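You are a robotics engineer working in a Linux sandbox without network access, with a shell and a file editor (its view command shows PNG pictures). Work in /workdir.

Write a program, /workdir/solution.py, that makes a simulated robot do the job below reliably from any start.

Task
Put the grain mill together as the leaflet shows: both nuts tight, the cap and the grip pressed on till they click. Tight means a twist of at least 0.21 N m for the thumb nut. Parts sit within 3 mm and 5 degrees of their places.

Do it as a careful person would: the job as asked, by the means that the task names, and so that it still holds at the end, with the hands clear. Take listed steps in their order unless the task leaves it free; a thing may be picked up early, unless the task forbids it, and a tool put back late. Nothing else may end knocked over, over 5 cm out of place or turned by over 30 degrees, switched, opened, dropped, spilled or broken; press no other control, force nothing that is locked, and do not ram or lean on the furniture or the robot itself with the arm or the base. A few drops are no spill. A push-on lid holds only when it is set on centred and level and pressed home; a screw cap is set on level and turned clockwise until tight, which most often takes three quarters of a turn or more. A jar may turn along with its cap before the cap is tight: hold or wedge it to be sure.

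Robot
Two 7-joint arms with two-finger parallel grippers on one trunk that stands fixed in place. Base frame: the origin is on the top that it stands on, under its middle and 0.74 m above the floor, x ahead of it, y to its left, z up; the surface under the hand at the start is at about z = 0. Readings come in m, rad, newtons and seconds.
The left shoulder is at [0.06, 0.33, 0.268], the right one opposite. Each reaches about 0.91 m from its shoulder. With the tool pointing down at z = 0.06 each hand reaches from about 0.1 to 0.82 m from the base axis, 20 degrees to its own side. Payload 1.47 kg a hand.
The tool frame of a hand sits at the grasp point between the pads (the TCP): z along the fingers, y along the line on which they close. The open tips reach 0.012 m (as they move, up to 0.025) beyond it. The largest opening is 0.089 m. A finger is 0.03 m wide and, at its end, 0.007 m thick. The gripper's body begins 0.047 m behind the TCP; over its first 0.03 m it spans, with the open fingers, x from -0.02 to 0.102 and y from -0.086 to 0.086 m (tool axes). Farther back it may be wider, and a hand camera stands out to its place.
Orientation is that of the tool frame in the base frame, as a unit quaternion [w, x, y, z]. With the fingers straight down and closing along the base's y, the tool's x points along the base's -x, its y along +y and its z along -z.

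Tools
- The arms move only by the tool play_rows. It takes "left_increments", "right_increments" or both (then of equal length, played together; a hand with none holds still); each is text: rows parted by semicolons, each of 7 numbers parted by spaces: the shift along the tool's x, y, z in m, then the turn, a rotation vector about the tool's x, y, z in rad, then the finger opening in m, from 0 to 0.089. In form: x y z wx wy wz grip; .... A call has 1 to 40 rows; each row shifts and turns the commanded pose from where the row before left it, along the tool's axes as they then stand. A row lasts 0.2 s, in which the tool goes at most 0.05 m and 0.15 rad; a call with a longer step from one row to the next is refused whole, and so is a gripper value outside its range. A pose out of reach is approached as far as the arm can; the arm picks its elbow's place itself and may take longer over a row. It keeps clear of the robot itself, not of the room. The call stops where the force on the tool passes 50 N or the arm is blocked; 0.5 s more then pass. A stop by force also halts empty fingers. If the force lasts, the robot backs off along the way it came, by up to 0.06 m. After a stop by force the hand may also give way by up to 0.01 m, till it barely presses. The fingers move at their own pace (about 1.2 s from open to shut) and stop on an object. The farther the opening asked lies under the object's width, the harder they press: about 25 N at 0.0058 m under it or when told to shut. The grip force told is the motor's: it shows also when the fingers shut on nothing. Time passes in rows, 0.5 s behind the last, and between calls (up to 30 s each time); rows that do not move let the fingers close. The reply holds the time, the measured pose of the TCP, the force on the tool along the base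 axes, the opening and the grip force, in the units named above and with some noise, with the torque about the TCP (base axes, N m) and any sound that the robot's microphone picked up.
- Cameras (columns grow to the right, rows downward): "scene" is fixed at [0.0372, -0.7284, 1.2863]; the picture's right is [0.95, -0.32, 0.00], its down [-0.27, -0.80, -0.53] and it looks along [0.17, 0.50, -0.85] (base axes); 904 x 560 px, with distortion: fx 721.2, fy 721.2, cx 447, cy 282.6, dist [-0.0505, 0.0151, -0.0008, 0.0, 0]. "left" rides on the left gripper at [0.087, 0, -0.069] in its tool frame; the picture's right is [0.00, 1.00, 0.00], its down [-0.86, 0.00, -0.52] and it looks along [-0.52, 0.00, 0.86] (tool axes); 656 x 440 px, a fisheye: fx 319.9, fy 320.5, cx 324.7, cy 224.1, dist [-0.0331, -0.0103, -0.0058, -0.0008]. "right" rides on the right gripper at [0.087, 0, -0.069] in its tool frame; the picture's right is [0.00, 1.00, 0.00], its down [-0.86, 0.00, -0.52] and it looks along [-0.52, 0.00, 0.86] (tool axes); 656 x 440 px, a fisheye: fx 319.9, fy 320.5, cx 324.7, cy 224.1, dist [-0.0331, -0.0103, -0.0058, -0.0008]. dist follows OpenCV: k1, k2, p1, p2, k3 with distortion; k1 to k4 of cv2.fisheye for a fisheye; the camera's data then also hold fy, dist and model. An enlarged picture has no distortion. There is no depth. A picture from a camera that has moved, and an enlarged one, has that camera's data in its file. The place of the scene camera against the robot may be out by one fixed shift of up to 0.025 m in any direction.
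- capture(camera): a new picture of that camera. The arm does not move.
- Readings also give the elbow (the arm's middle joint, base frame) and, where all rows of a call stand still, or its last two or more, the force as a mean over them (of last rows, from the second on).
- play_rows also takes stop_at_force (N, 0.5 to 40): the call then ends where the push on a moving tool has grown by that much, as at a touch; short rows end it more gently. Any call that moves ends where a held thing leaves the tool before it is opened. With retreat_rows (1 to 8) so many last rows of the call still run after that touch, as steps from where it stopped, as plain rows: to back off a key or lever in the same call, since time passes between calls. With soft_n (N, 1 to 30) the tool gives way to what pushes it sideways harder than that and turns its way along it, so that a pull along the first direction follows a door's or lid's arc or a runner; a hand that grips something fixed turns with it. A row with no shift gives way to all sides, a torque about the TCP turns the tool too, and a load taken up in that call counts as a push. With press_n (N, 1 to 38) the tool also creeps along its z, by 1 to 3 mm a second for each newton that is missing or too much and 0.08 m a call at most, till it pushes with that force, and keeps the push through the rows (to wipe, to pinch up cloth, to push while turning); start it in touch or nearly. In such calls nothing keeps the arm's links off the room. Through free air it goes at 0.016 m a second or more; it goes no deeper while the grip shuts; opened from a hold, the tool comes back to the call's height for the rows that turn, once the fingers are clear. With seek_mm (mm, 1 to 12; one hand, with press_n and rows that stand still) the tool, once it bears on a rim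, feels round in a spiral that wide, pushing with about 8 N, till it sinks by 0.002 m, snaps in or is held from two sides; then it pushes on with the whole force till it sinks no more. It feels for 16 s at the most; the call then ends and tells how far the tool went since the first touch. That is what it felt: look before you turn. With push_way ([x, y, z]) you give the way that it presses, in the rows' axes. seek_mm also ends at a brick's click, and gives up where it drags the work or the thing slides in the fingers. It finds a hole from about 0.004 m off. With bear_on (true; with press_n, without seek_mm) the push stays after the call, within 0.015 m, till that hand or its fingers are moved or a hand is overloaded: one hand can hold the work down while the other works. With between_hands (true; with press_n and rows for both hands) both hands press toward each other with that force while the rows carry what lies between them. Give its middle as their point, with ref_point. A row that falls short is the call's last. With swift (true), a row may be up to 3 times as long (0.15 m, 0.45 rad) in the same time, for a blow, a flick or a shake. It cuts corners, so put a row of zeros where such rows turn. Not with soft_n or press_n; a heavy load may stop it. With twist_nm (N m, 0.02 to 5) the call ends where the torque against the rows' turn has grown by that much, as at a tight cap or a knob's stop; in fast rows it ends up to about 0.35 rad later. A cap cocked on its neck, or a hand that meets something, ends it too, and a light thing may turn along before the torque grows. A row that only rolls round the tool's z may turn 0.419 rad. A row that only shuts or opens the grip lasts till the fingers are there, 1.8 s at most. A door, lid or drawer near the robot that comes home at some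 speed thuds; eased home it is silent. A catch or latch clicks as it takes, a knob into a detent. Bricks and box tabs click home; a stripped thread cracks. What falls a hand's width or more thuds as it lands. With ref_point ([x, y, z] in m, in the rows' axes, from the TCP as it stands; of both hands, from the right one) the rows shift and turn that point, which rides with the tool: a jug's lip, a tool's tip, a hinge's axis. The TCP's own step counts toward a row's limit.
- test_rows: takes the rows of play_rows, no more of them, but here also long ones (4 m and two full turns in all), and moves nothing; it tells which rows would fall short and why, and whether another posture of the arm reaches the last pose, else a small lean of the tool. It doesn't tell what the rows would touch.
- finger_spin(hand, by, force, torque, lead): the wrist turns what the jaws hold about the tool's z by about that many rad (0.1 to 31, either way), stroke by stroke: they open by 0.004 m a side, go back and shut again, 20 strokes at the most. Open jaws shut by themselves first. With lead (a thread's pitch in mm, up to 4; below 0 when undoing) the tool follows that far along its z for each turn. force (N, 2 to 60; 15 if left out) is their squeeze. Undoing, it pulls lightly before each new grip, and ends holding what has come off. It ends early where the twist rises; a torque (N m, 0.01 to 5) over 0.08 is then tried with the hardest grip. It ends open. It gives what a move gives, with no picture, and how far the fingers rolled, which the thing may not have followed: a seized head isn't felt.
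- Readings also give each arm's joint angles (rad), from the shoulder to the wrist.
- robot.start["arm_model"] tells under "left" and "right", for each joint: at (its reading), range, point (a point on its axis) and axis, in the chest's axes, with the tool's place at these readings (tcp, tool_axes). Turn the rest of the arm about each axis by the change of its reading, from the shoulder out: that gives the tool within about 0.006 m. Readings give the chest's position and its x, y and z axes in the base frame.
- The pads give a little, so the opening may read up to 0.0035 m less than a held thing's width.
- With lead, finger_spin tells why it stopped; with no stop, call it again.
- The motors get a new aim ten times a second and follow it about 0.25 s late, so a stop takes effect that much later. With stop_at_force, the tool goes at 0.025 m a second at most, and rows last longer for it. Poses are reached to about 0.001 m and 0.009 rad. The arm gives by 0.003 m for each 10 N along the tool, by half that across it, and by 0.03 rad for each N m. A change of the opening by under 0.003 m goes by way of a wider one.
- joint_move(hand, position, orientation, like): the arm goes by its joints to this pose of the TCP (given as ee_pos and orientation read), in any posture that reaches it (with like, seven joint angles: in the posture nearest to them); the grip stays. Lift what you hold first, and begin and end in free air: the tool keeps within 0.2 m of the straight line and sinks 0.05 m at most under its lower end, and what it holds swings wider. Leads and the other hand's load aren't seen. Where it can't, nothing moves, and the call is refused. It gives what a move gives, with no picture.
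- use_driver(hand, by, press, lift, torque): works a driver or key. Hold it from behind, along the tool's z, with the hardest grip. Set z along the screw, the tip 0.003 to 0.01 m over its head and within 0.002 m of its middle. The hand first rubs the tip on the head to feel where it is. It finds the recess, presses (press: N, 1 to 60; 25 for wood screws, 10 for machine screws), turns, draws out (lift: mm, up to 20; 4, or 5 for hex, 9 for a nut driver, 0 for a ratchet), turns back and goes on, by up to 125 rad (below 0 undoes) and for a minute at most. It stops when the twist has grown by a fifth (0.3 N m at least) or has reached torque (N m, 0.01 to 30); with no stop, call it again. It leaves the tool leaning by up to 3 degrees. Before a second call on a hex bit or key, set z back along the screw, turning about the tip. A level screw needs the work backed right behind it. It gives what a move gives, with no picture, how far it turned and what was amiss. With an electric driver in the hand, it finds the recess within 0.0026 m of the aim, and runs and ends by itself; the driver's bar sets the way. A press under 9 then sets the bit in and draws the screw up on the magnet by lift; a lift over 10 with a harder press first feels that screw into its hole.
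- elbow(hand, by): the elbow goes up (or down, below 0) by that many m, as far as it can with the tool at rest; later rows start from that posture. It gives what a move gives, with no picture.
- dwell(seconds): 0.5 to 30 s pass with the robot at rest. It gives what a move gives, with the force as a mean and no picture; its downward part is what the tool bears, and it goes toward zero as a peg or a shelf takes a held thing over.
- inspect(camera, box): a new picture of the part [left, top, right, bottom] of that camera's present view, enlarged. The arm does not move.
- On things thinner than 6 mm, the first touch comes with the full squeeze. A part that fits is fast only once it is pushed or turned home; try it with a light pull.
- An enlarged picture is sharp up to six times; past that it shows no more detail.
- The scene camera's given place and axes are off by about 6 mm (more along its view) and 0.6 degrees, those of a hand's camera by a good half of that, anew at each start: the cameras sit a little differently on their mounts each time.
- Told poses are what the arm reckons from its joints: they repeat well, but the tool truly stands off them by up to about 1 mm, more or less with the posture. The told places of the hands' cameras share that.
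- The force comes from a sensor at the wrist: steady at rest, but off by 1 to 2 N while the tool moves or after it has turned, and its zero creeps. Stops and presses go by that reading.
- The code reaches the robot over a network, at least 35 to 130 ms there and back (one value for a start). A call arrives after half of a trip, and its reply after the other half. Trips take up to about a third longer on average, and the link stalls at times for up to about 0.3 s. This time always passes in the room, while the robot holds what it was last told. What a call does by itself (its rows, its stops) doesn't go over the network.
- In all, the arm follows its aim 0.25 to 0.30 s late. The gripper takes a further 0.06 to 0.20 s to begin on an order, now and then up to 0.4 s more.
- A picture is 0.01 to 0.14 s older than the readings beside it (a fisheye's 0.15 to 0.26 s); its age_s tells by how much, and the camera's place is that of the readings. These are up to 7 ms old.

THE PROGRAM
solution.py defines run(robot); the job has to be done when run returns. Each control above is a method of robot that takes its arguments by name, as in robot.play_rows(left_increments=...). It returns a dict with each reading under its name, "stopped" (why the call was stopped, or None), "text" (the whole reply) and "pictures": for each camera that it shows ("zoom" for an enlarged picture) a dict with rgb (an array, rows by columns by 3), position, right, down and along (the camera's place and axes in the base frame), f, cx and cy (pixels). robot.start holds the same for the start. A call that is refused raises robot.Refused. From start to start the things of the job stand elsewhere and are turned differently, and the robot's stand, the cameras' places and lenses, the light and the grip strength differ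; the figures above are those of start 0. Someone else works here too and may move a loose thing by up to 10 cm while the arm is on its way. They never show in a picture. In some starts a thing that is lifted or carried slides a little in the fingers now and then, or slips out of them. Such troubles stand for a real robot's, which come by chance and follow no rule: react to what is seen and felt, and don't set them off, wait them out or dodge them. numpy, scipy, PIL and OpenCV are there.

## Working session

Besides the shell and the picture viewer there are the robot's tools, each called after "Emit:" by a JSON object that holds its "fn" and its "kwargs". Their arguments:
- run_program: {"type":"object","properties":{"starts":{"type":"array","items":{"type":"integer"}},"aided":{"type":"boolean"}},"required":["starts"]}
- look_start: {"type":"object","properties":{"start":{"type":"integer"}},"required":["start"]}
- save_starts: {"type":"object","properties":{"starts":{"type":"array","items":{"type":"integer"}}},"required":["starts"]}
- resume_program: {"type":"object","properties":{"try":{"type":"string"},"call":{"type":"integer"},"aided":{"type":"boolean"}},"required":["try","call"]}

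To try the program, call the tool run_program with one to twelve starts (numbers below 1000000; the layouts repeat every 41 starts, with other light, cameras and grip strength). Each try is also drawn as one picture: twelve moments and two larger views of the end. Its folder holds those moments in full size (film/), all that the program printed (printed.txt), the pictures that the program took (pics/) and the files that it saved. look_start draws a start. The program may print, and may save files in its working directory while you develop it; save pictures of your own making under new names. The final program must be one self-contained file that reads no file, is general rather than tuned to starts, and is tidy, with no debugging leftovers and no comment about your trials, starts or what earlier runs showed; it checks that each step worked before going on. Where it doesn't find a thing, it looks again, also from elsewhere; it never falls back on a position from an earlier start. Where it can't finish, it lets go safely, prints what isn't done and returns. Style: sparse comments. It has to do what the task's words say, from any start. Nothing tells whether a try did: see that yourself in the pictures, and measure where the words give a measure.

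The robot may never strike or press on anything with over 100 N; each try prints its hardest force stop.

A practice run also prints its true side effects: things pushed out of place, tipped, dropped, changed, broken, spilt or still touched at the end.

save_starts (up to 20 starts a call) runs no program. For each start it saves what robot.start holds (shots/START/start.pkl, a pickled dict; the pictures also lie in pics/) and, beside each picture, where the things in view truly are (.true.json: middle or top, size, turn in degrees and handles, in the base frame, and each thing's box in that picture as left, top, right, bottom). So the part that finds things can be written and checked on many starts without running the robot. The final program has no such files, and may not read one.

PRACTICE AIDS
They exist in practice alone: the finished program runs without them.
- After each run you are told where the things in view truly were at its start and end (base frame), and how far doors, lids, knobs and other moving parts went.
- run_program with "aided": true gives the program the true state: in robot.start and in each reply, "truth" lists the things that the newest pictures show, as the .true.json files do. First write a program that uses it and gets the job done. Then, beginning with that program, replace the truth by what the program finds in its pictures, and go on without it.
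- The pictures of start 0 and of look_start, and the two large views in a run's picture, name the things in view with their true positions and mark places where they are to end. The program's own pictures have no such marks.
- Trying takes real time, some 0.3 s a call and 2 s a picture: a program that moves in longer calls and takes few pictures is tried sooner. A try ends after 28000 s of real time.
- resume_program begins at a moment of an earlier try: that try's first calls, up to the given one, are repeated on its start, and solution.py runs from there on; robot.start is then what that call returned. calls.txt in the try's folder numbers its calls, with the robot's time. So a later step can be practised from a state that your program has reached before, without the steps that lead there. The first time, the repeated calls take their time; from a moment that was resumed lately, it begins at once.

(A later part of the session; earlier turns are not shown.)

View /workdir/tmp/a.png

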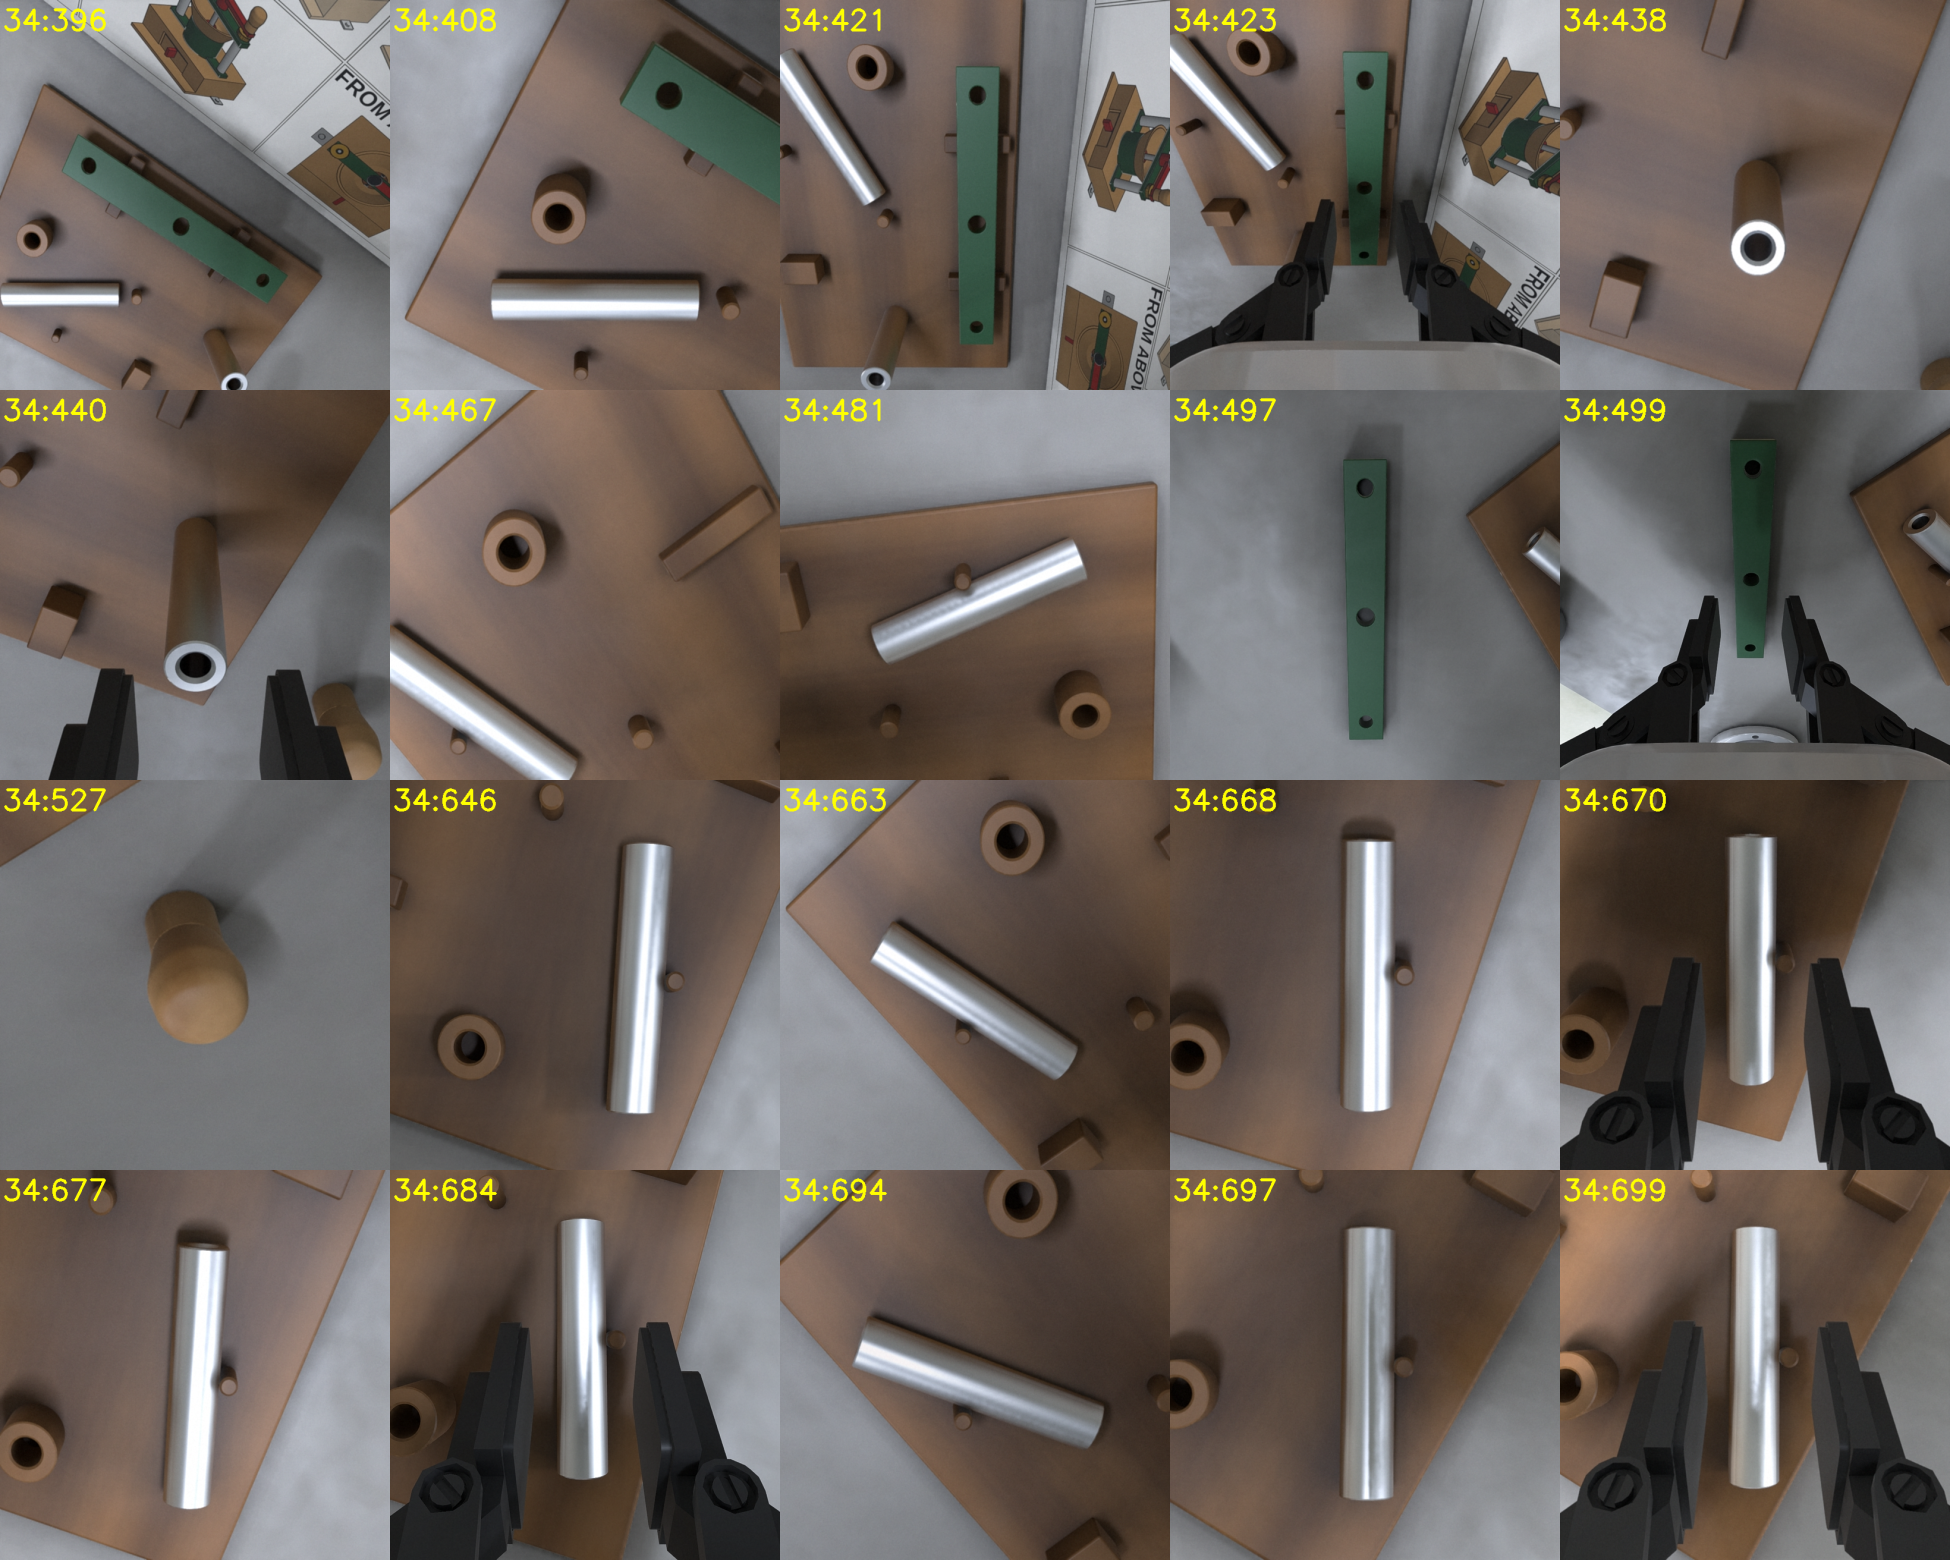

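View /workdir/tmp/b.png

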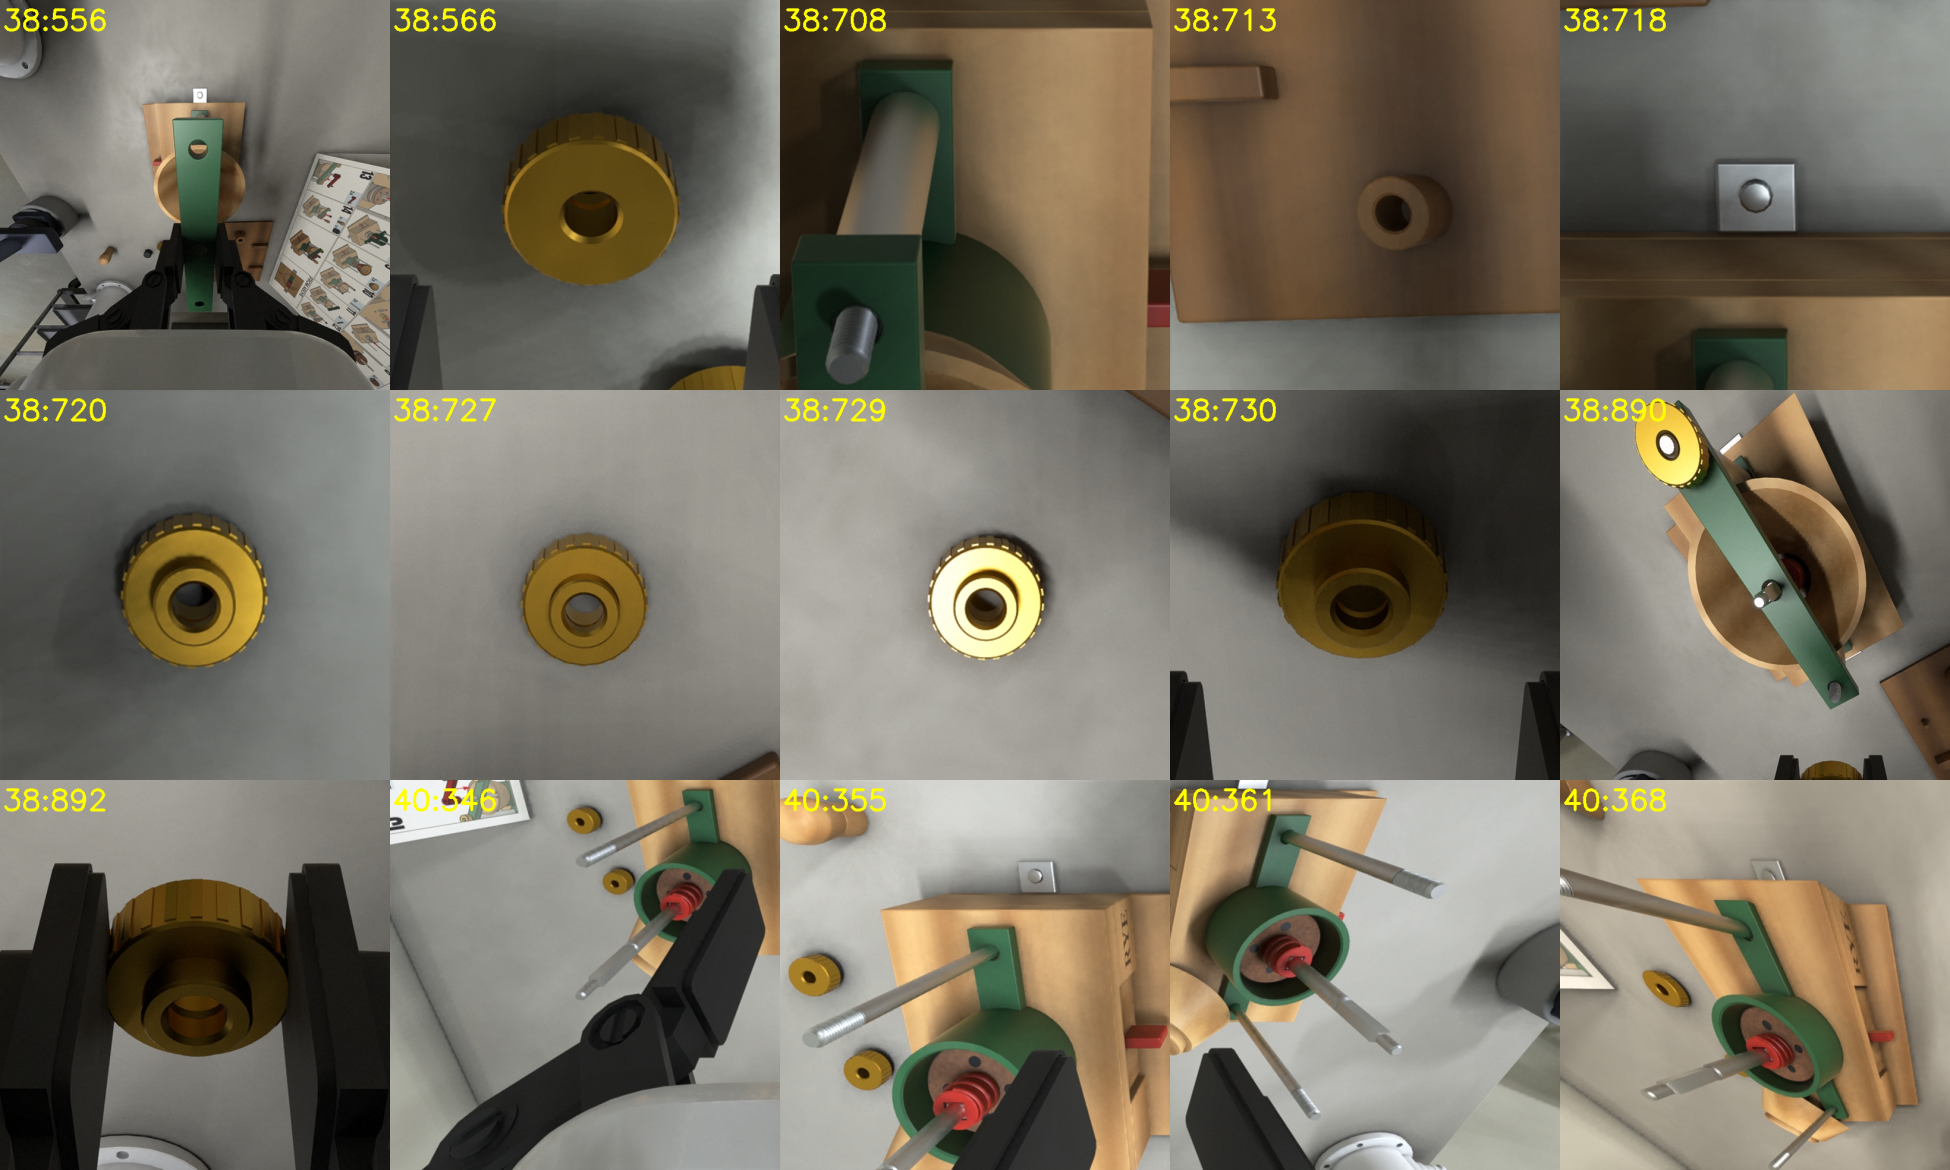

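```bash
cd /workdir && sed -n 150,212p src/c_parts.py; grep -n "def make_nut" -A14 src/c_parts.py
```

```text
        bite = min(np.minimum(15.5 - abs(c[:, 0]), 10 - c[:, 2]).max(initial=0) for c in contacts)
        hand = hand @ shift(0, across.min() + width / 2, 10 - tip_reach(width))
        grasp = Grasp(hand, width, cost + 2 * max(0, 6 - bite), rest)
        gap = gripper(grasp.opening).distance(apply(inv(hand), self.shape.cloud)).min()
        return [grasp] * bool(gap > 1 and bite >= 3)

    def turnings(self, pose):
        """Grasps by which it is tipped a quarter turn toward upright."""
        up, grasps = pose[2, :3] if lean(pose) < 135 else np.array([0, 0, -1.0]), []
        rests = [rest for rest in self.rests if 40 < lean(pose) - lean(rest) < 140]
        for rest, waist, side in itertools.product(rests, self.waists or [self.shape.middle], both(1)):
            axle = unit(np.cross(up, rest[2, :3].round()))
            floors = [(up, 1.5), (rest[2, :3], 1.5 if upright(rest) and self.shape.high[2] > 19 else -4.3)]
            for angle in (36, 45, 54):
                grasps += self.girth_grasps(waist, side * axle, -apply(turn(*axle * angle), up), floors, 0, rest)
        return grasps

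    def shiftings(self, pose):
        """Grasps by which it is moved as it lies."""
        up, grasps, rest = pose[2, :3], [], shift(*-self.focus(pose)) @ pose
        axles = [side * unit(axle) for axle in np.cross(up, np.eye(3)) if norm(axle) > 0.7 for side in both(1)]
        for axle, waist in itertools.product(axles[:4 if up[2] > -0.7 else 1], self.waists or [self.shape.middle]):
            for angle, back in itertools.product((1, -1, 20, -20, 40, -40, 56, -56), (0, 10)):
                point = waist + back * np.sign(angle) * np.cross(axle, up)
                toward = -apply(turn(*axle * angle), up)
                grasps += self.girth_grasps(point, axle, toward, [(up, 1.5)], 14 + back / 5, rest)
        return grasps


def upright(pose):
    return lean(pose) < 40


def fallen(shape, *tips):
    return [turn(*tip) @ shift(*-shape.middle) for tip in tips]


def both(value):
    return -value, value


def sheet(xs, ys, z, n=6):
    return corners(np.linspace(*xs, n), np.linspace(*ys, n), (z,))


def leaning(width, tip, tilts, yaws=(0,), cost=0.0, **where):
    return [Grasp(clasp(width, tip, yaw, tilt, **where), width, cost + abs(tilt) / 10)
            for yaw in yaws for tilt in tilts]


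def side_holds(width, tip, top, yaws=(0,)):
    """Grasps for a part that lies close to something; its sides are upright from tip to top."""
    holds = leaning(width, tip, [0], yaws)
    for tilt, (share, cost) in itertools.product((-20, 20, -40, 40, -58), ((0.3, 0), (0.65, 2))):
        inset = min(32 * share, share * (top - tip) / np.tan(np.radians(abs(tilt))))
        holds += leaning(width, tip, [tilt], yaws, cost, inset=inset)
    return holds


RODS = both(72)
DECK = 62


347:def make_nut(x):
348-    s = Shape().circle(13.4, 15).circle(5.06, 15, n=20).circle(4.35, 14.1, n=20).circle(13.8, 5.2)
349-    s.drum(14.1, 5.2, 14.1).drum(7.5, 0, 5.2, n=3).circle(7.1, 0, n=24).circle(5.06, 0, n=20)
350-    return Part('thumb nut', s, 15, 'brass', np.vstack([ring(11, 14), ring(12, 7)]), 0,
351-                [Grasp(clasp(28, 2), 28)], side_holds(28, 1.5, 14), shift(x, 0, 172), (16, 8),
352-                (UPRIGHT, *fallen(s, SIDE, OVER)))
353-
354-
355-def make_crank():
356-    s = Shape().frame(both(3.75), both(3.75), 26, 5).circle(10.75, 26).circle(10.6, 0).drum(11, 0, 25.4)
357-    s.drum(4, 26, 43, 75).circle(3.15, 43.7, 75, n=12).box((0, 85.4), both(7.8), (18.5, 25.5))
358-    s.line((85.4, -7, 25.5), (85.4, 7, 25.5), 5).frame(both(3.75), both(3.75), 0, 5)
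359-    for y, z in itertools.product(both(7.8), (18.5, 25.5)):
360-        s.line((8, y, z), (85, y, z), 12)
361-    grasps = [Grasp(clasp(22, 8, yaw), 22) for yaw in (0, 180)]
```

```bash
cd /workdir; wc -l src/*.py; cat src/c_parts.py; cat tmp/w2.py tmp/w3.py
```

```text
    66 src/a_math.py
    97 src/b_shape.py
   388 src/c_parts.py
   238 src/d_vision.py
    59 src/e_kin.py
   150 src/f_arm.py
   260 src/g_room.py
   369 src/h_eyes.py
   510 src/i_job.py
  2137 total
# ---------------------------------------------------------------- the gripper

DOWN = np.diag([-1.0, 1.0, -1.0, 1.0])
MOUNT = shift(87, 0, -69) @ turn(y=-31.13) @ turn(z=90)
OPEN = 89.0


def hand_at(point, yaw=0.0, tilt=0.0):
    """Fingers down, the camera toward -x at yaw 0; tilt leans the hand to the camera's side."""
    return shift(*point) @ turn(z=yaw) @ DOWN @ turn(y=-tilt)


def tip_reach(opening):
    return np.sqrt(55 ** 2 - (opening / 2 - 9.5) ** 2) - 30.4


@functools.lru_cache(None)
def gripper(opening):
    """The gripper's solids in the tool frame."""
    pad, tip = opening / 2, tip_reach(opening)
    knuckle = np.interp(opening, [0, 30, 89], [56, 67, 87])
    back = np.interp(opening, [0, 30, 89], [-36, -43, -67])
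    cube = shift(92, 0, -83.5) @ turn(y=-31)
    blocks = [np.vstack([corners((-20, 30), (-50, 50), (-47,)), corners((-38, 38), (-44, 44), (-150,))]),
              corners((-58, -25), (-18, 18), (-122, -82)),
              apply(cube, corners((-13, 13), (-13, 13), (-13, 13))),
              apply(cube, corners((-70, -13), (-6, 6), (-9, 3)))]
    for mirror in np.array([(1, 1, 1), (1, -1, 1)]):
        blocks += [corners((-15.5, 15.5), (pad, pad + 7), (tip - 38, tip)) * mirror,
                   corners((-9, 9), (pad + 7, pad + 14), (tip - 40, tip - 10)) * mirror,
                   np.vstack([corners((-14, 14), (pad + 2, pad + 20), (tip - 39,)),
                              corners((-11, 11), (knuckle - 52, knuckle), (back + 4,))]) * mirror,
                   corners((-8, 8), (45, knuckle), (back - 20, back + 4)) * mirror]
    shape = Shape()
    for block in blocks:
        shape.solid(block)
    return shape


def clasp(width, tip, yaw=0.0, tilt=0.0, x=0.0, y=0.0, inset=9.0):
    """Tool pose for gripping round the upright line at x, y, the fingers' lowest corner at height tip."""
    hand = hand_at((x, y, tip), yaw, tilt) @ shift(-15 * np.sign(tilt), 0, -tip_reach(width))
    return shift(*apply(turn(z=yaw), (-inset * np.sign(tilt), 0, 0))) @ hand


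@dataclass(eq=False)
class Grasp:
    pose: np.ndarray
    width: float
    cost: float = 0.0
    rest: np.ndarray = None  # how the part lies once it is set down, if not in the usual way

    @property
    def opening(self):
        return min(OPEN, round(self.width + 12))


# ---------------------------------------------------------------- the parts
# The mill's frame lies on the table under the spindle: x along the rods, y away from the drawer.

UPRIGHT = np.eye(4)
SIDE, OVER = (0, 90), (0, 180)


@dataclass(eq=False)
class Part:
    name: str
    shape: Shape
    face: float               # height of the face by which it is searched for
    colour: str
    probes: np.ndarray        # points that show that colour
    period: float = 0.0       # turn after which it looks the same; 0 if round
    grasps: list = ()         # with which it can be fitted
    holds: list = ()          # further ones, good for moving it to a better spot
    seat: np.ndarray = None   # its place in the mill's frame
    gates: tuple = (0,)       # heights over the seat at which it meets a step of its mate, highest first
    rests: tuple = (UPRIGHT,)  # how it can lie on the table, the usual way first
    waists: tuple = ()        # where to grip it once it has fallen over, if not round its middle
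    hues: tuple = None        # its colours when it stands, lies and is upside down, if they differ
    mark: tuple = None        # a further colour and its points, where only that tells its two ends apart
    plays: tuple = (UPRIGHT,)  # how it can still move once it is fitted
    pose: np.ndarray = None   # None while it is missing
    last: np.ndarray = None   # where it lay before it went missing
    strayed: bool = False     # it has gone missing, so it may lie in any way and on anything
    fitted: bool = False

    @property
    def turns(self):
        return [turn(z=a) for a in np.arange(0, 360, self.period or 15)]

    @property
    def vivid(self):
        return self.colour in ('red', 'green')

    def hue(self, pose):
        return self.hues[round(lean(pose) / 90)] if self.hues else self.colour

    def alike(self, pose):
        """The poses in which it looks and lies the same."""
        return [pose @ t for t in self.turns if (pose @ t)[2, :3] @ pose[2, :3] > 0.97]

    def nearest(self, pose, other):
        """Of the poses that look like pose, the one that is turned least against other."""
        return max((pose @ t for t in self.turns), key=lambda p: np.trace(other[:3, :3].T @ p[:3, :3]))

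    def lose(self):
        self.last = self.last if self.pose is None else self.pose
        self.pose, self.fitted, self.strayed = None, False, True

    def bottom(self, pose):
        return apply(pose, self.shape.hull)[:, 2].min()

    def lying(self, x, y, yaw=0.0, rest=None):
        pose = shift(x, y) @ turn(z=yaw) @ (self.rests[0] if rest is None else rest)
        return shift(z=-self.bottom(pose)) @ pose

    def flat(self, pose):
        """Of the ways in which it can lie on the table, the one that is nearest to pose."""
        pairs = itertools.product([pose @ t for t in self.turns], self.rests)
        pose, rest = max(pairs, key=lambda pair: pair[0][2, :3] @ pair[1][2, :3])
        flat = self.lying(0, 0, heading(pose @ inv(rest)), rest)
        return shift(*apply(pose - flat, self.shape.middle)[:2]) @ flat

    def focus(self, pose):
        """The point over its middle at the height of the outline that shows from above."""
        x, y, z = self.shape.cloud.mean(0) * (self.period == 360, self.period == 360, 1)
        return apply(pose, (x, y, self.face if upright(pose) else z if lean(pose) < 135 else 0))

    def spins(self, pose, arc):
        """The pose in all headings, so close together that the rim moves by arc from one to the next."""
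        pivot, period = self.focus(pose), self.period if abs(pose[2, 2]) > 0.9 else 360
        reach = norm((apply(pose, self.shape.hull) - pivot)[:, :2], axis=1).max()
        count = int(np.radians(period) * reach / arc) + 1
        return [spun(pose, pivot, yaw) for yaw in np.linspace(0, period, count, endpoint=False)]

    def girth_grasps(self, waist, axle, toward, floors, cost, rest):
        """The grasp that closes along axle, if it fits. floors: (up, gap) that the fingers keep over the table."""
        hand = shift(*waist)
        hand[:3, :3] = np.c_[np.cross(axle, toward), axle, toward]
        for up, gap in floors:
            tips = apply(hand, corners(both(15.5), (0,), (10,))) @ up
            hand = shift(*up * max(0, (self.shape.hull @ up).min() + gap - tips.min())) @ hand
        x, y, z = apply(inv(hand), self.shape.cloud).T
        across = y[(abs(x) < 15.5) & (abs(y) < 50) & (z < 10)]
        width = np.ptp(across) if len(across) else 0
        if width < 5 or abs(across).max() > 41:
            return []
        pads = [corners(range(-15, 16), (y,), range(10)) for y in (across.min(), across.max())]
        contacts = [pad[self.shape.distance(apply(hand, pad)) < 0.3] for pad in pads]
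        bite = min(np.minimum(15.5 - abs(c[:, 0]), 10 - c[:, 2]).max(initial=0) for c in contacts)
        hand = hand @ shift(0, across.min() + width / 2, 10 - tip_reach(width))
        grasp = Grasp(hand, width, cost + 2 * max(0, 6 - bite), rest)
        gap = gripper(grasp.opening).distance(apply(inv(hand), self.shape.cloud)).min()
        return [grasp] * bool(gap > 1 and bite >= 3)

    def turnings(self, pose):
        """Grasps by which it is tipped a quarter turn toward upright."""
        up, grasps = pose[2, :3] if lean(pose) < 135 else np.array([0, 0, -1.0]), []
        rests = [rest for rest in self.rests if 40 < lean(pose) - lean(rest) < 140]
        for rest, waist, side in itertools.product(rests, self.waists or [self.shape.middle], both(1)):
            axle = unit(np.cross(up, rest[2, :3].round()))
            floors = [(up, 1.5), (rest[2, :3], 1.5 if upright(rest) and self.shape.high[2] > 19 else -4.3)]
            for angle in (36, 45, 54):
                grasps += self.girth_grasps(waist, side * axle, -apply(turn(*axle * angle), up), floors, 0, rest)
        return grasps

    def shiftings(self, pose):
        """Grasps by which it is moved as it lies."""
        up, grasps, rest = pose[2, :3], [], shift(*-self.focus(pose)) @ pose
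        axles = [side * unit(axle) for axle in np.cross(up, np.eye(3)) if norm(axle) > 0.7 for side in both(1)]
        for axle, waist in itertools.product(axles[:4 if up[2] > -0.7 else 1], self.waists or [self.shape.middle]):
            for angle, back in itertools.product((1, -1, 20, -20, 40, -40, 56, -56), (0, 10)):
                point = waist + back * np.sign(angle) * np.cross(axle, up)
                toward = -apply(turn(*axle * angle), up)
                grasps += self.girth_grasps(point, axle, toward, [(up, 1.5)], 14 + back / 5, rest)
        return grasps


def upright(pose):
    return lean(pose) < 40


def fallen(shape, *tips):
    return [turn(*tip) @ shift(*-shape.middle) for tip in tips]


def both(value):
    return -value, value


def sheet(xs, ys, z, n=6):
    return corners(np.linspace(*xs, n), np.linspace(*ys, n), (z,))


def leaning(width, tip, tilts, yaws=(0,), cost=0.0, **where):
    return [Grasp(clasp(width, tip, yaw, tilt, **where), width, cost + abs(tilt) / 10)
            for yaw in yaws for tilt in tilts]


def side_holds(width, tip, top, yaws=(0,)):
    """Grasps for a part that lies close to something; its sides are upright from tip to top."""
    holds = leaning(width, tip, [0], yaws)
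    for tilt, (share, cost) in itertools.product((-20, 20, -40, 40, -58), ((0.3, 0), (0.65, 2))):
        inset = min(32 * share, share * (top - tip) / np.tan(np.radians(abs(tilt))))
        holds += leaning(width, tip, [tilt], yaws, cost, inset=inset)
    return holds


RODS = both(72)
DECK = 62


def make_mill():
    s = Shape().frame(both(94.8), both(65), DECK - 0.3, 16).box(both(95), both(65), (0, DECK - 0.3))
    s.circle(8.15, DECK).box(both(95), (-100, -65), (0, 8)).line((-42, -65, 48), (42, -65, 48))
    for side in both(1):
        s.drum(3.9, DECK, 187, 72 * side, n=12).circle(3.1, 188, 72 * side, n=16)
        s.circle(3.15, DECK, 22 * side, -23.4, 12)
        s.box(both(11), sorted((26.5 * side, 30 * side)), (DECK, DECK + 5))
        s.box(sorted((95 * side, 117 * side)), both(11), (0, 4))
        s.line((42 * side, -65, 8), (42 * side, -65, 48), 5)
    return Part('mill', s, DECK, 'wood', sheet(both(88), both(58), DECK, 8), 360)


def make_rack():
    s = Shape().frame(both(119.2), both(84.5), 8, 16).box(both(119.2), both(84.5), (0, 8))
    s.frame((27.4, 42.5), (-70.8, -48), 26, 3).box((27, 43), (-71, -48), (8, 26))
    for x, y, r, top in ((-40.5, -59.3, 3, 24), (0, 0, 3.5, 24), (75, 0, 3.5, 24), (-85, 0, 11, 34)):
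        s.drum(r, 8, top, x, y, n=0)
    for x in both(45):
        s.box((x - 5, x + 5), (41, 79), (8, 20))
    return Part('rack', s, 8, 'wood', sheet(both(110), (-76, 30), 8, 8), 360,
                mark=('green', sheet(both(60), (54, 66), 31, 4)))


def make_drawer():
    s = Shape().frame(both(40), both(57.7), 36.3, 12).frame(both(35.7), both(53.1), 36.3, 10)
    s.frame(both(40), both(57.6), 0).box(both(40), both(57.6), (0, 36.3))
    s.frame(both(3.9), (-83.6, -57.7), 33.6, 4).box(both(3.9), (-83.6, -57), (13, 33.6))
    grasps = []
    for width, x, cost in ((80.5, 0, 0), (4.5, -37.8, 2), (4.5, 37.8, 2)):
        grasps += leaning(width, 12, (0, -25, 25), both(90), cost, x=x, y=-15, inset=14)
        grasps += leaning(width, 16, (-45, 42), both(90), cost, x=x, y=-15, inset=6)
    return Part('meal drawer', s, 36.3, 'wood', sheet(both(34), both(52), 34), 360, grasps, (),
                shift(0, -2.7, 8), mark=('red', sheet(both(1.5), (-80, -63), 32, 3)))


def make_bush():
    s = Shape().circle(10.55, 24).circle(6.27, 24, n=24).circle(5.3, 23, n=24).circle(7.9, 0, n=24)
    s.drum(10.95, 12, 23).drum(7.92, 0, 12).circle(5.3, 0, n=24).circle(10.95, 12, n=24)
    return Part('bearing bush', s, 24, 'brass', np.vstack([ring(9, 22), ring(9, 14)]), 0,
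                [Grasp(clasp(22, 13.5), 22)], side_holds(22, 8, 23), shift(z=50), (12,),
                (UPRIGHT, *fallen(s, SIDE, OVER, (0, 76))))


def make_bed():
    rim = ring(28.95, 18, n=48)
    curved = rim[abs(rim[:, 1]) < 25]
    s = Shape()
    for z in (0, 18):
        s.circle(11.6, z).edge(curved - (0, 0, z), np.cross([0, 0, 1], curved))
        for y in both(26):
            s.line((-13, y, z), (13, y, z))
    for a, y in itertools.product(range(0, 360, 30), both(0.67)):
        s.line(*apply(turn(z=a) @ shift(18.66, 2.08, 18) @ turn(z=22), [(-5, y, 0), (5, y, 0)]), 2)
    rim[:, 1] = rim[:, 1].clip(-26, 26)
    s.solid(np.vstack([rim, rim - (0, 0, 18)]))
    yaws = range(45, 136, 15)
    grasps = [Grasp(clasp(58, 3, yaw), 58) for yaw in yaws]
    return Part('bed stone', s, 18, 'grey', ring(20, 18), 180, grasps,
                side_holds(58, 2, 16, yaws) + side_holds(52, 2, 16), shift(z=DECK), (12, 5),
                (UPRIGHT, *fallen(s, (90, 0), OVER)))


def make_spindle():
    s = Shape().circle(2.25, 159, n=12).drum(3, 150, 158).box(both(3.5), both(3.5), (121, 147), 8)
    s.drum(5, 74, 119, n=10).box(both(5), both(5), (31, 70), 10)
    s.circle(9.35, 30.4).circle(9.45, 24).drum(9.5, 24, 30.4, n=2).drum(5, 1, 24).circle(5, 1, n=24)
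    s.frame(both(5), both(5), 30.5, 4)
    grasps = leaning(7, 122.5, (0, -20, 20), inset=10)
    return Part('spindle', s, 140, '', corners((0,), (0,), range(5, 150, 6)), 90, grasps, (), shift(z=50), (24,),
                (UPRIGHT, *fallen(s, (0, 93))), [(0, 0, 62), (0, 0, 54), (0, 0, 130)], ('', 'steel'),
                plays=(UPRIGHT, *(turn(*way) for way in ring(1.1, 0, n=6))))


def make_runner():
    s = Shape().frame(both(5.28), both(5.28), 20, 6).circle(28.3, 20).circle(28.7, 0).drum(28.95, 0, 19)
    s.circle(29, 7).circle(29, 13).frame(both(5.28), both(5.28), 0, 4)
    for x, y in ((17, 0), (0, 17), (-17, 0), (0, -17)):
        s.circle(3.45, 20, x, y, 8)
    yaws = range(0, 90, 10)
    grasps = [Grasp(clasp(58, 1.5, yaw, 35), 58) for yaw in yaws]
    return Part('runner stone', s, 20, 'wood', np.vstack([ring(24, 18), ring(11, 18)]), 90, grasps,
                side_holds(58, 2, 18, range(0, 90, 15)), shift(z=80.5), (128, 118, 90, 43),
                (UPRIGHT, *fallen(s, SIDE, OVER)), hues=('wood', 'wood', 'grey'))


def make_worm():
    s = Shape().frame(both(5.25), both(5.25), 22).circle(10.95, 22).circle(11.4, 0).drum(11.9, 0, 21)
    yaws = range(0, 90, 10)
    grasps = [Grasp(clasp(23, 1.5, yaw, 33), 23) for yaw in yaws]
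    return Part('feed worm', s, 22, 'red', np.vstack([ring(9, 21), ring(9, 10)]), 90, grasps,
                side_holds(23, 3, 21, range(0, 90, 15)), shift(z=100.5), (108, 98, 70, 23),
                (UPRIGHT, *fallen(s, SIDE)))


def make_case():
    s = Shape().circle(32.85, 54).circle(37.9, 54).circle(38, 0).drum(37.9, 0, 54)
    for side in both(1):
        s.circle(4.65, 8, 72 * side, n=12).line((86 * side, -12, 8), (86 * side, 12, 8), 4)
        s.box(sorted((36 * side, 86 * side)), both(12), (0, 8))
        for y, z in itertools.product(both(12), (0, 8)):
            s.line((36 * side, y, z), (86 * side, y, z), 6)
    grasps = [Grasp(clasp(76, 18, 90, 35, inset=13), 76)]
    probes = np.vstack([ring(35.5, 53), sheet((42, 64), both(7), 7, 3), sheet((-64, -42), both(7), 7, 3)])
    return Part('stone case', s, 54, 'green', probes, 180, grasps,
                side_holds(76, 22, 50, range(0, 180, 15)), shift(z=DECK), (126,))


def make_hopper():
    s = Shape().circle(51.45, 46, n=48).circle(56, 46, n=48).circle(32.5, 0)
    s.drum(37.7, 8, 46, top=55.9, n=10).drum(32.5, 0, 8, n=2)
    wall = shift(51.3, 0, 46) @ turn(y=25.5)
    grasps = [Grasp(wall @ clasp(9, -24, yaw), 9) for yaw in both(90)]
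    return Part('grain hopper', s, 46, 'wood', np.vstack([ring(52, 43), ring(40, 32)]), 0, grasps, (),
                shift(z=108), (101, 8))


def make_pillar(x):
    s = Shape().circle(8.6, 90, n=24).circle(5.63, 90, n=16).circle(4.4, 88.7, n=16).circle(8.8, 0, n=24)
    s.circle(5.63, 0, n=16).circle(4.4, 0, n=16).drum(9, 0, 88.7, n=22)
    grasps = [Grasp(clasp(18, 68) @ shift(aside), 18) for aside in both(4)]
    grasps += leaning(18, 64, both(20), inset=8)
    return Part('pillar', s, 90, '', corners((0,), (0,), range(3, 90, 4)), 0, grasps, (), shift(x, 0, 70), (118,),
                (UPRIGHT, *fallen(s, SIDE)), hues=('', 'steel'))


def make_bridge():
    s = Shape().frame(both(85.8), both(11.9), 12, 10).circle(5.63, 12, n=16).box(both(86), both(12), (0, 12))
    for x, y in zip(RODS, both(11.9)):
        s.circle(4.55, 12, x, n=16).line((-86, y, 12), (86, y, 12), 14).line((-86, y, 0), (86, y, 0), 14)
    grasps = [Grasp(clasp(24, tip, yaw), 24, tip + 2) for yaw in (0, 180) for tip in (-2, 1.5)]
    return Part('bridge bar', s, 12, 'green', sheet(both(80), both(8), 11), 180, grasps, (),
                shift(z=160), (49, 39, 28, 11), waists=[(x, 0, 6) for x in (0, -23, 23)])


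def make_nut(x):
    s = Shape().circle(13.4, 15).circle(5.06, 15, n=20).circle(4.35, 14.1, n=20).circle(13.8, 5.2)
    s.drum(14.1, 5.2, 14.1).drum(7.5, 0, 5.2, n=3).circle(7.1, 0, n=24).circle(5.06, 0, n=20)
    return Part('thumb nut', s, 15, 'brass', np.vstack([ring(11, 14), ring(12, 7)]), 0,
                [Grasp(clasp(28, 2), 28)], side_holds(28, 1.5, 14), shift(x, 0, 172), (16, 8),
                (UPRIGHT, *fallen(s, SIDE, OVER)))


def make_crank():
    s = Shape().frame(both(3.75), both(3.75), 26, 5).circle(10.75, 26).circle(10.6, 0).drum(11, 0, 25.4)
    s.drum(4, 26, 43, 75).circle(3.15, 43.7, 75, n=12).box((0, 85.4), both(7.8), (18.5, 25.5))
    s.line((85.4, -7, 25.5), (85.4, 7, 25.5), 5).frame(both(3.75), both(3.75), 0, 5)
    for y, z in itertools.product(both(7.8), (18.5, 25.5)):
        s.line((8, y, z), (85, y, z), 12)
    grasps = [Grasp(clasp(22, 8, yaw), 22) for yaw in (0, 180)]
    grasps += [Grasp(clasp(15.6, 15, yaw, x=28), 15.6, 1.5) for yaw in (0, 180)]
    holds = leaning(15.6, 12, (-20, 20, -40, 36, -58), (0, 180), x=32, inset=4)
    holds += leaning(8, 27.5, (0, -22, 22, -42), range(0, 360, 20), 4, x=75, inset=5)
    probes = np.vstack([sheet((12, 66), both(4), 25), ring(8, 25, n=8)])
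    rests = [turn(y=pitch) @ turn(x=roll) for pitch, roll in ((14, 0), (2.2, 90), (2.2, -90), (-12.1, 180))]
    waists = [(32, 0, 22), (0, 0, 3), (0, 0, 7), (75, 0, 39), (75, 0, 41), (75, 0, 43)]
    return Part('crank', s, 26, 'red', probes, 360, grasps, holds, shift(z=172), (37, 27), rests, waists,
                plays=[turn(z=yaw) @ turn(y=1.2) for yaw in np.arange(-45, 46, 1.5)])


def make_cap():
    s = Shape().circle(10.8, 14.7, n=48).circle(11, 9.8).circle(10.7, 0).circle(3.2, 0).drum(10.95, 0, 14.7)
    return Part('spindle cap', s, 14.7, 'black', ring(8, 12), 0, [Grasp(clasp(22, 2), 22)],
                side_holds(22, 1.5, 14.7), shift(z=200), (9,), (UPRIGHT, *fallen(s, SIDE, OVER)))


def make_grip():
    s = Shape().circle(14.4, 34).circle(13.7, 41.5)
    s.bulges = len(s.points)
    s.circle(11, 0).circle(5, 0, n=16).circle(11, 17)
    s.drum(11, 0, 17).drum(11, 17, 34, top=14.4).drum(14.4, 34, 41, top=13.8, n=3)
    s.drum(13.8, 41, 46.5, top=11, n=2).drum(11, 46.5, 49, top=4.5, n=2)
    return Part('crank grip', s, 38, 'wood', np.vstack([ring(10, 38), ring(4, 38, n=4)]), 0,
                [Grasp(clasp(28.5, 18), 28.5)], side_holds(28.5, 14, 34), shift(75, 0, 198), (18,),
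                (UPRIGHT, *fallen(s, (0, 84.3))), plays=(UPRIGHT, *(shift(*way) for way in ring(2, 0, n=6))))


exec(open('dev/env.py').read())
def picmap(run):
    calls=[l.split() for l in open(f'runs/{run}/calls.txt')]
    calls=[int(c[0]) for c in calls if len(c)>3 and c[3] in('inspect','capture')]
    pics=sorted(p for p in glob.glob(f'runs/{run}/pics/*.png') if not os.path.basename(p).startswith('000'))
    assert len(calls)==len(pics),(len(calls),len(pics))
    return dict(zip(calls,pics))
if __name__=='__main__' and len(sys.argv)>1:
    m=picmap(sys.argv[1]); ims=[]
    for n in m:
        if int(sys.argv[2])<=n<=int(sys.argv[3]):
            im=cv2.imread(m[n]); cv2.putText(im,str(n),(4,50),0,2,(0,255,255),3); ims.append(im)
    sheet_of(ims,cols=4,size=480)
_argv=sys.argv if 'sys' in globals() else None
import sys; _a=sys.argv; sys.argv=_a[:1]
exec(open('tmp/w2.py').read()); sys.argv=_a
class Old:
    def __init__(s,run,start):
        s.m=picmap(run); s.job=job=Job(FakeRobot(start)); s.room=room=job.room; s.eyes=job.eyes
        job.eyes.find_mill()
        ns=sorted(s.m)
        for arm,k in zip(room.arms,(0,7)):
            job.eyes.align(arm,[s.view(n,arm) for n in ns[k:k+7]])
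            print(ns[k:k+7],arm.side,_d(inv(MOUNT)@arm.mount),_p(room.mill.pose))
    def view(s,n,arm,width=89):
        j=json.load(open(s.m[n][:-3]+'json')); C=np.eye(4); C[:3,:3]=Rotation.from_matrix(np.c_[j['right'],j['down'],j['along']]).as_matrix(); C[:3,3]=np.multiply(j['position'],1000)
        arm.pose=C@inv(MOUNT); arm.width=width
        v=View(dict(j,rgb=cv2.imread(s.m[n])[:,:,::-1]),arm); v.n=n; return v
```

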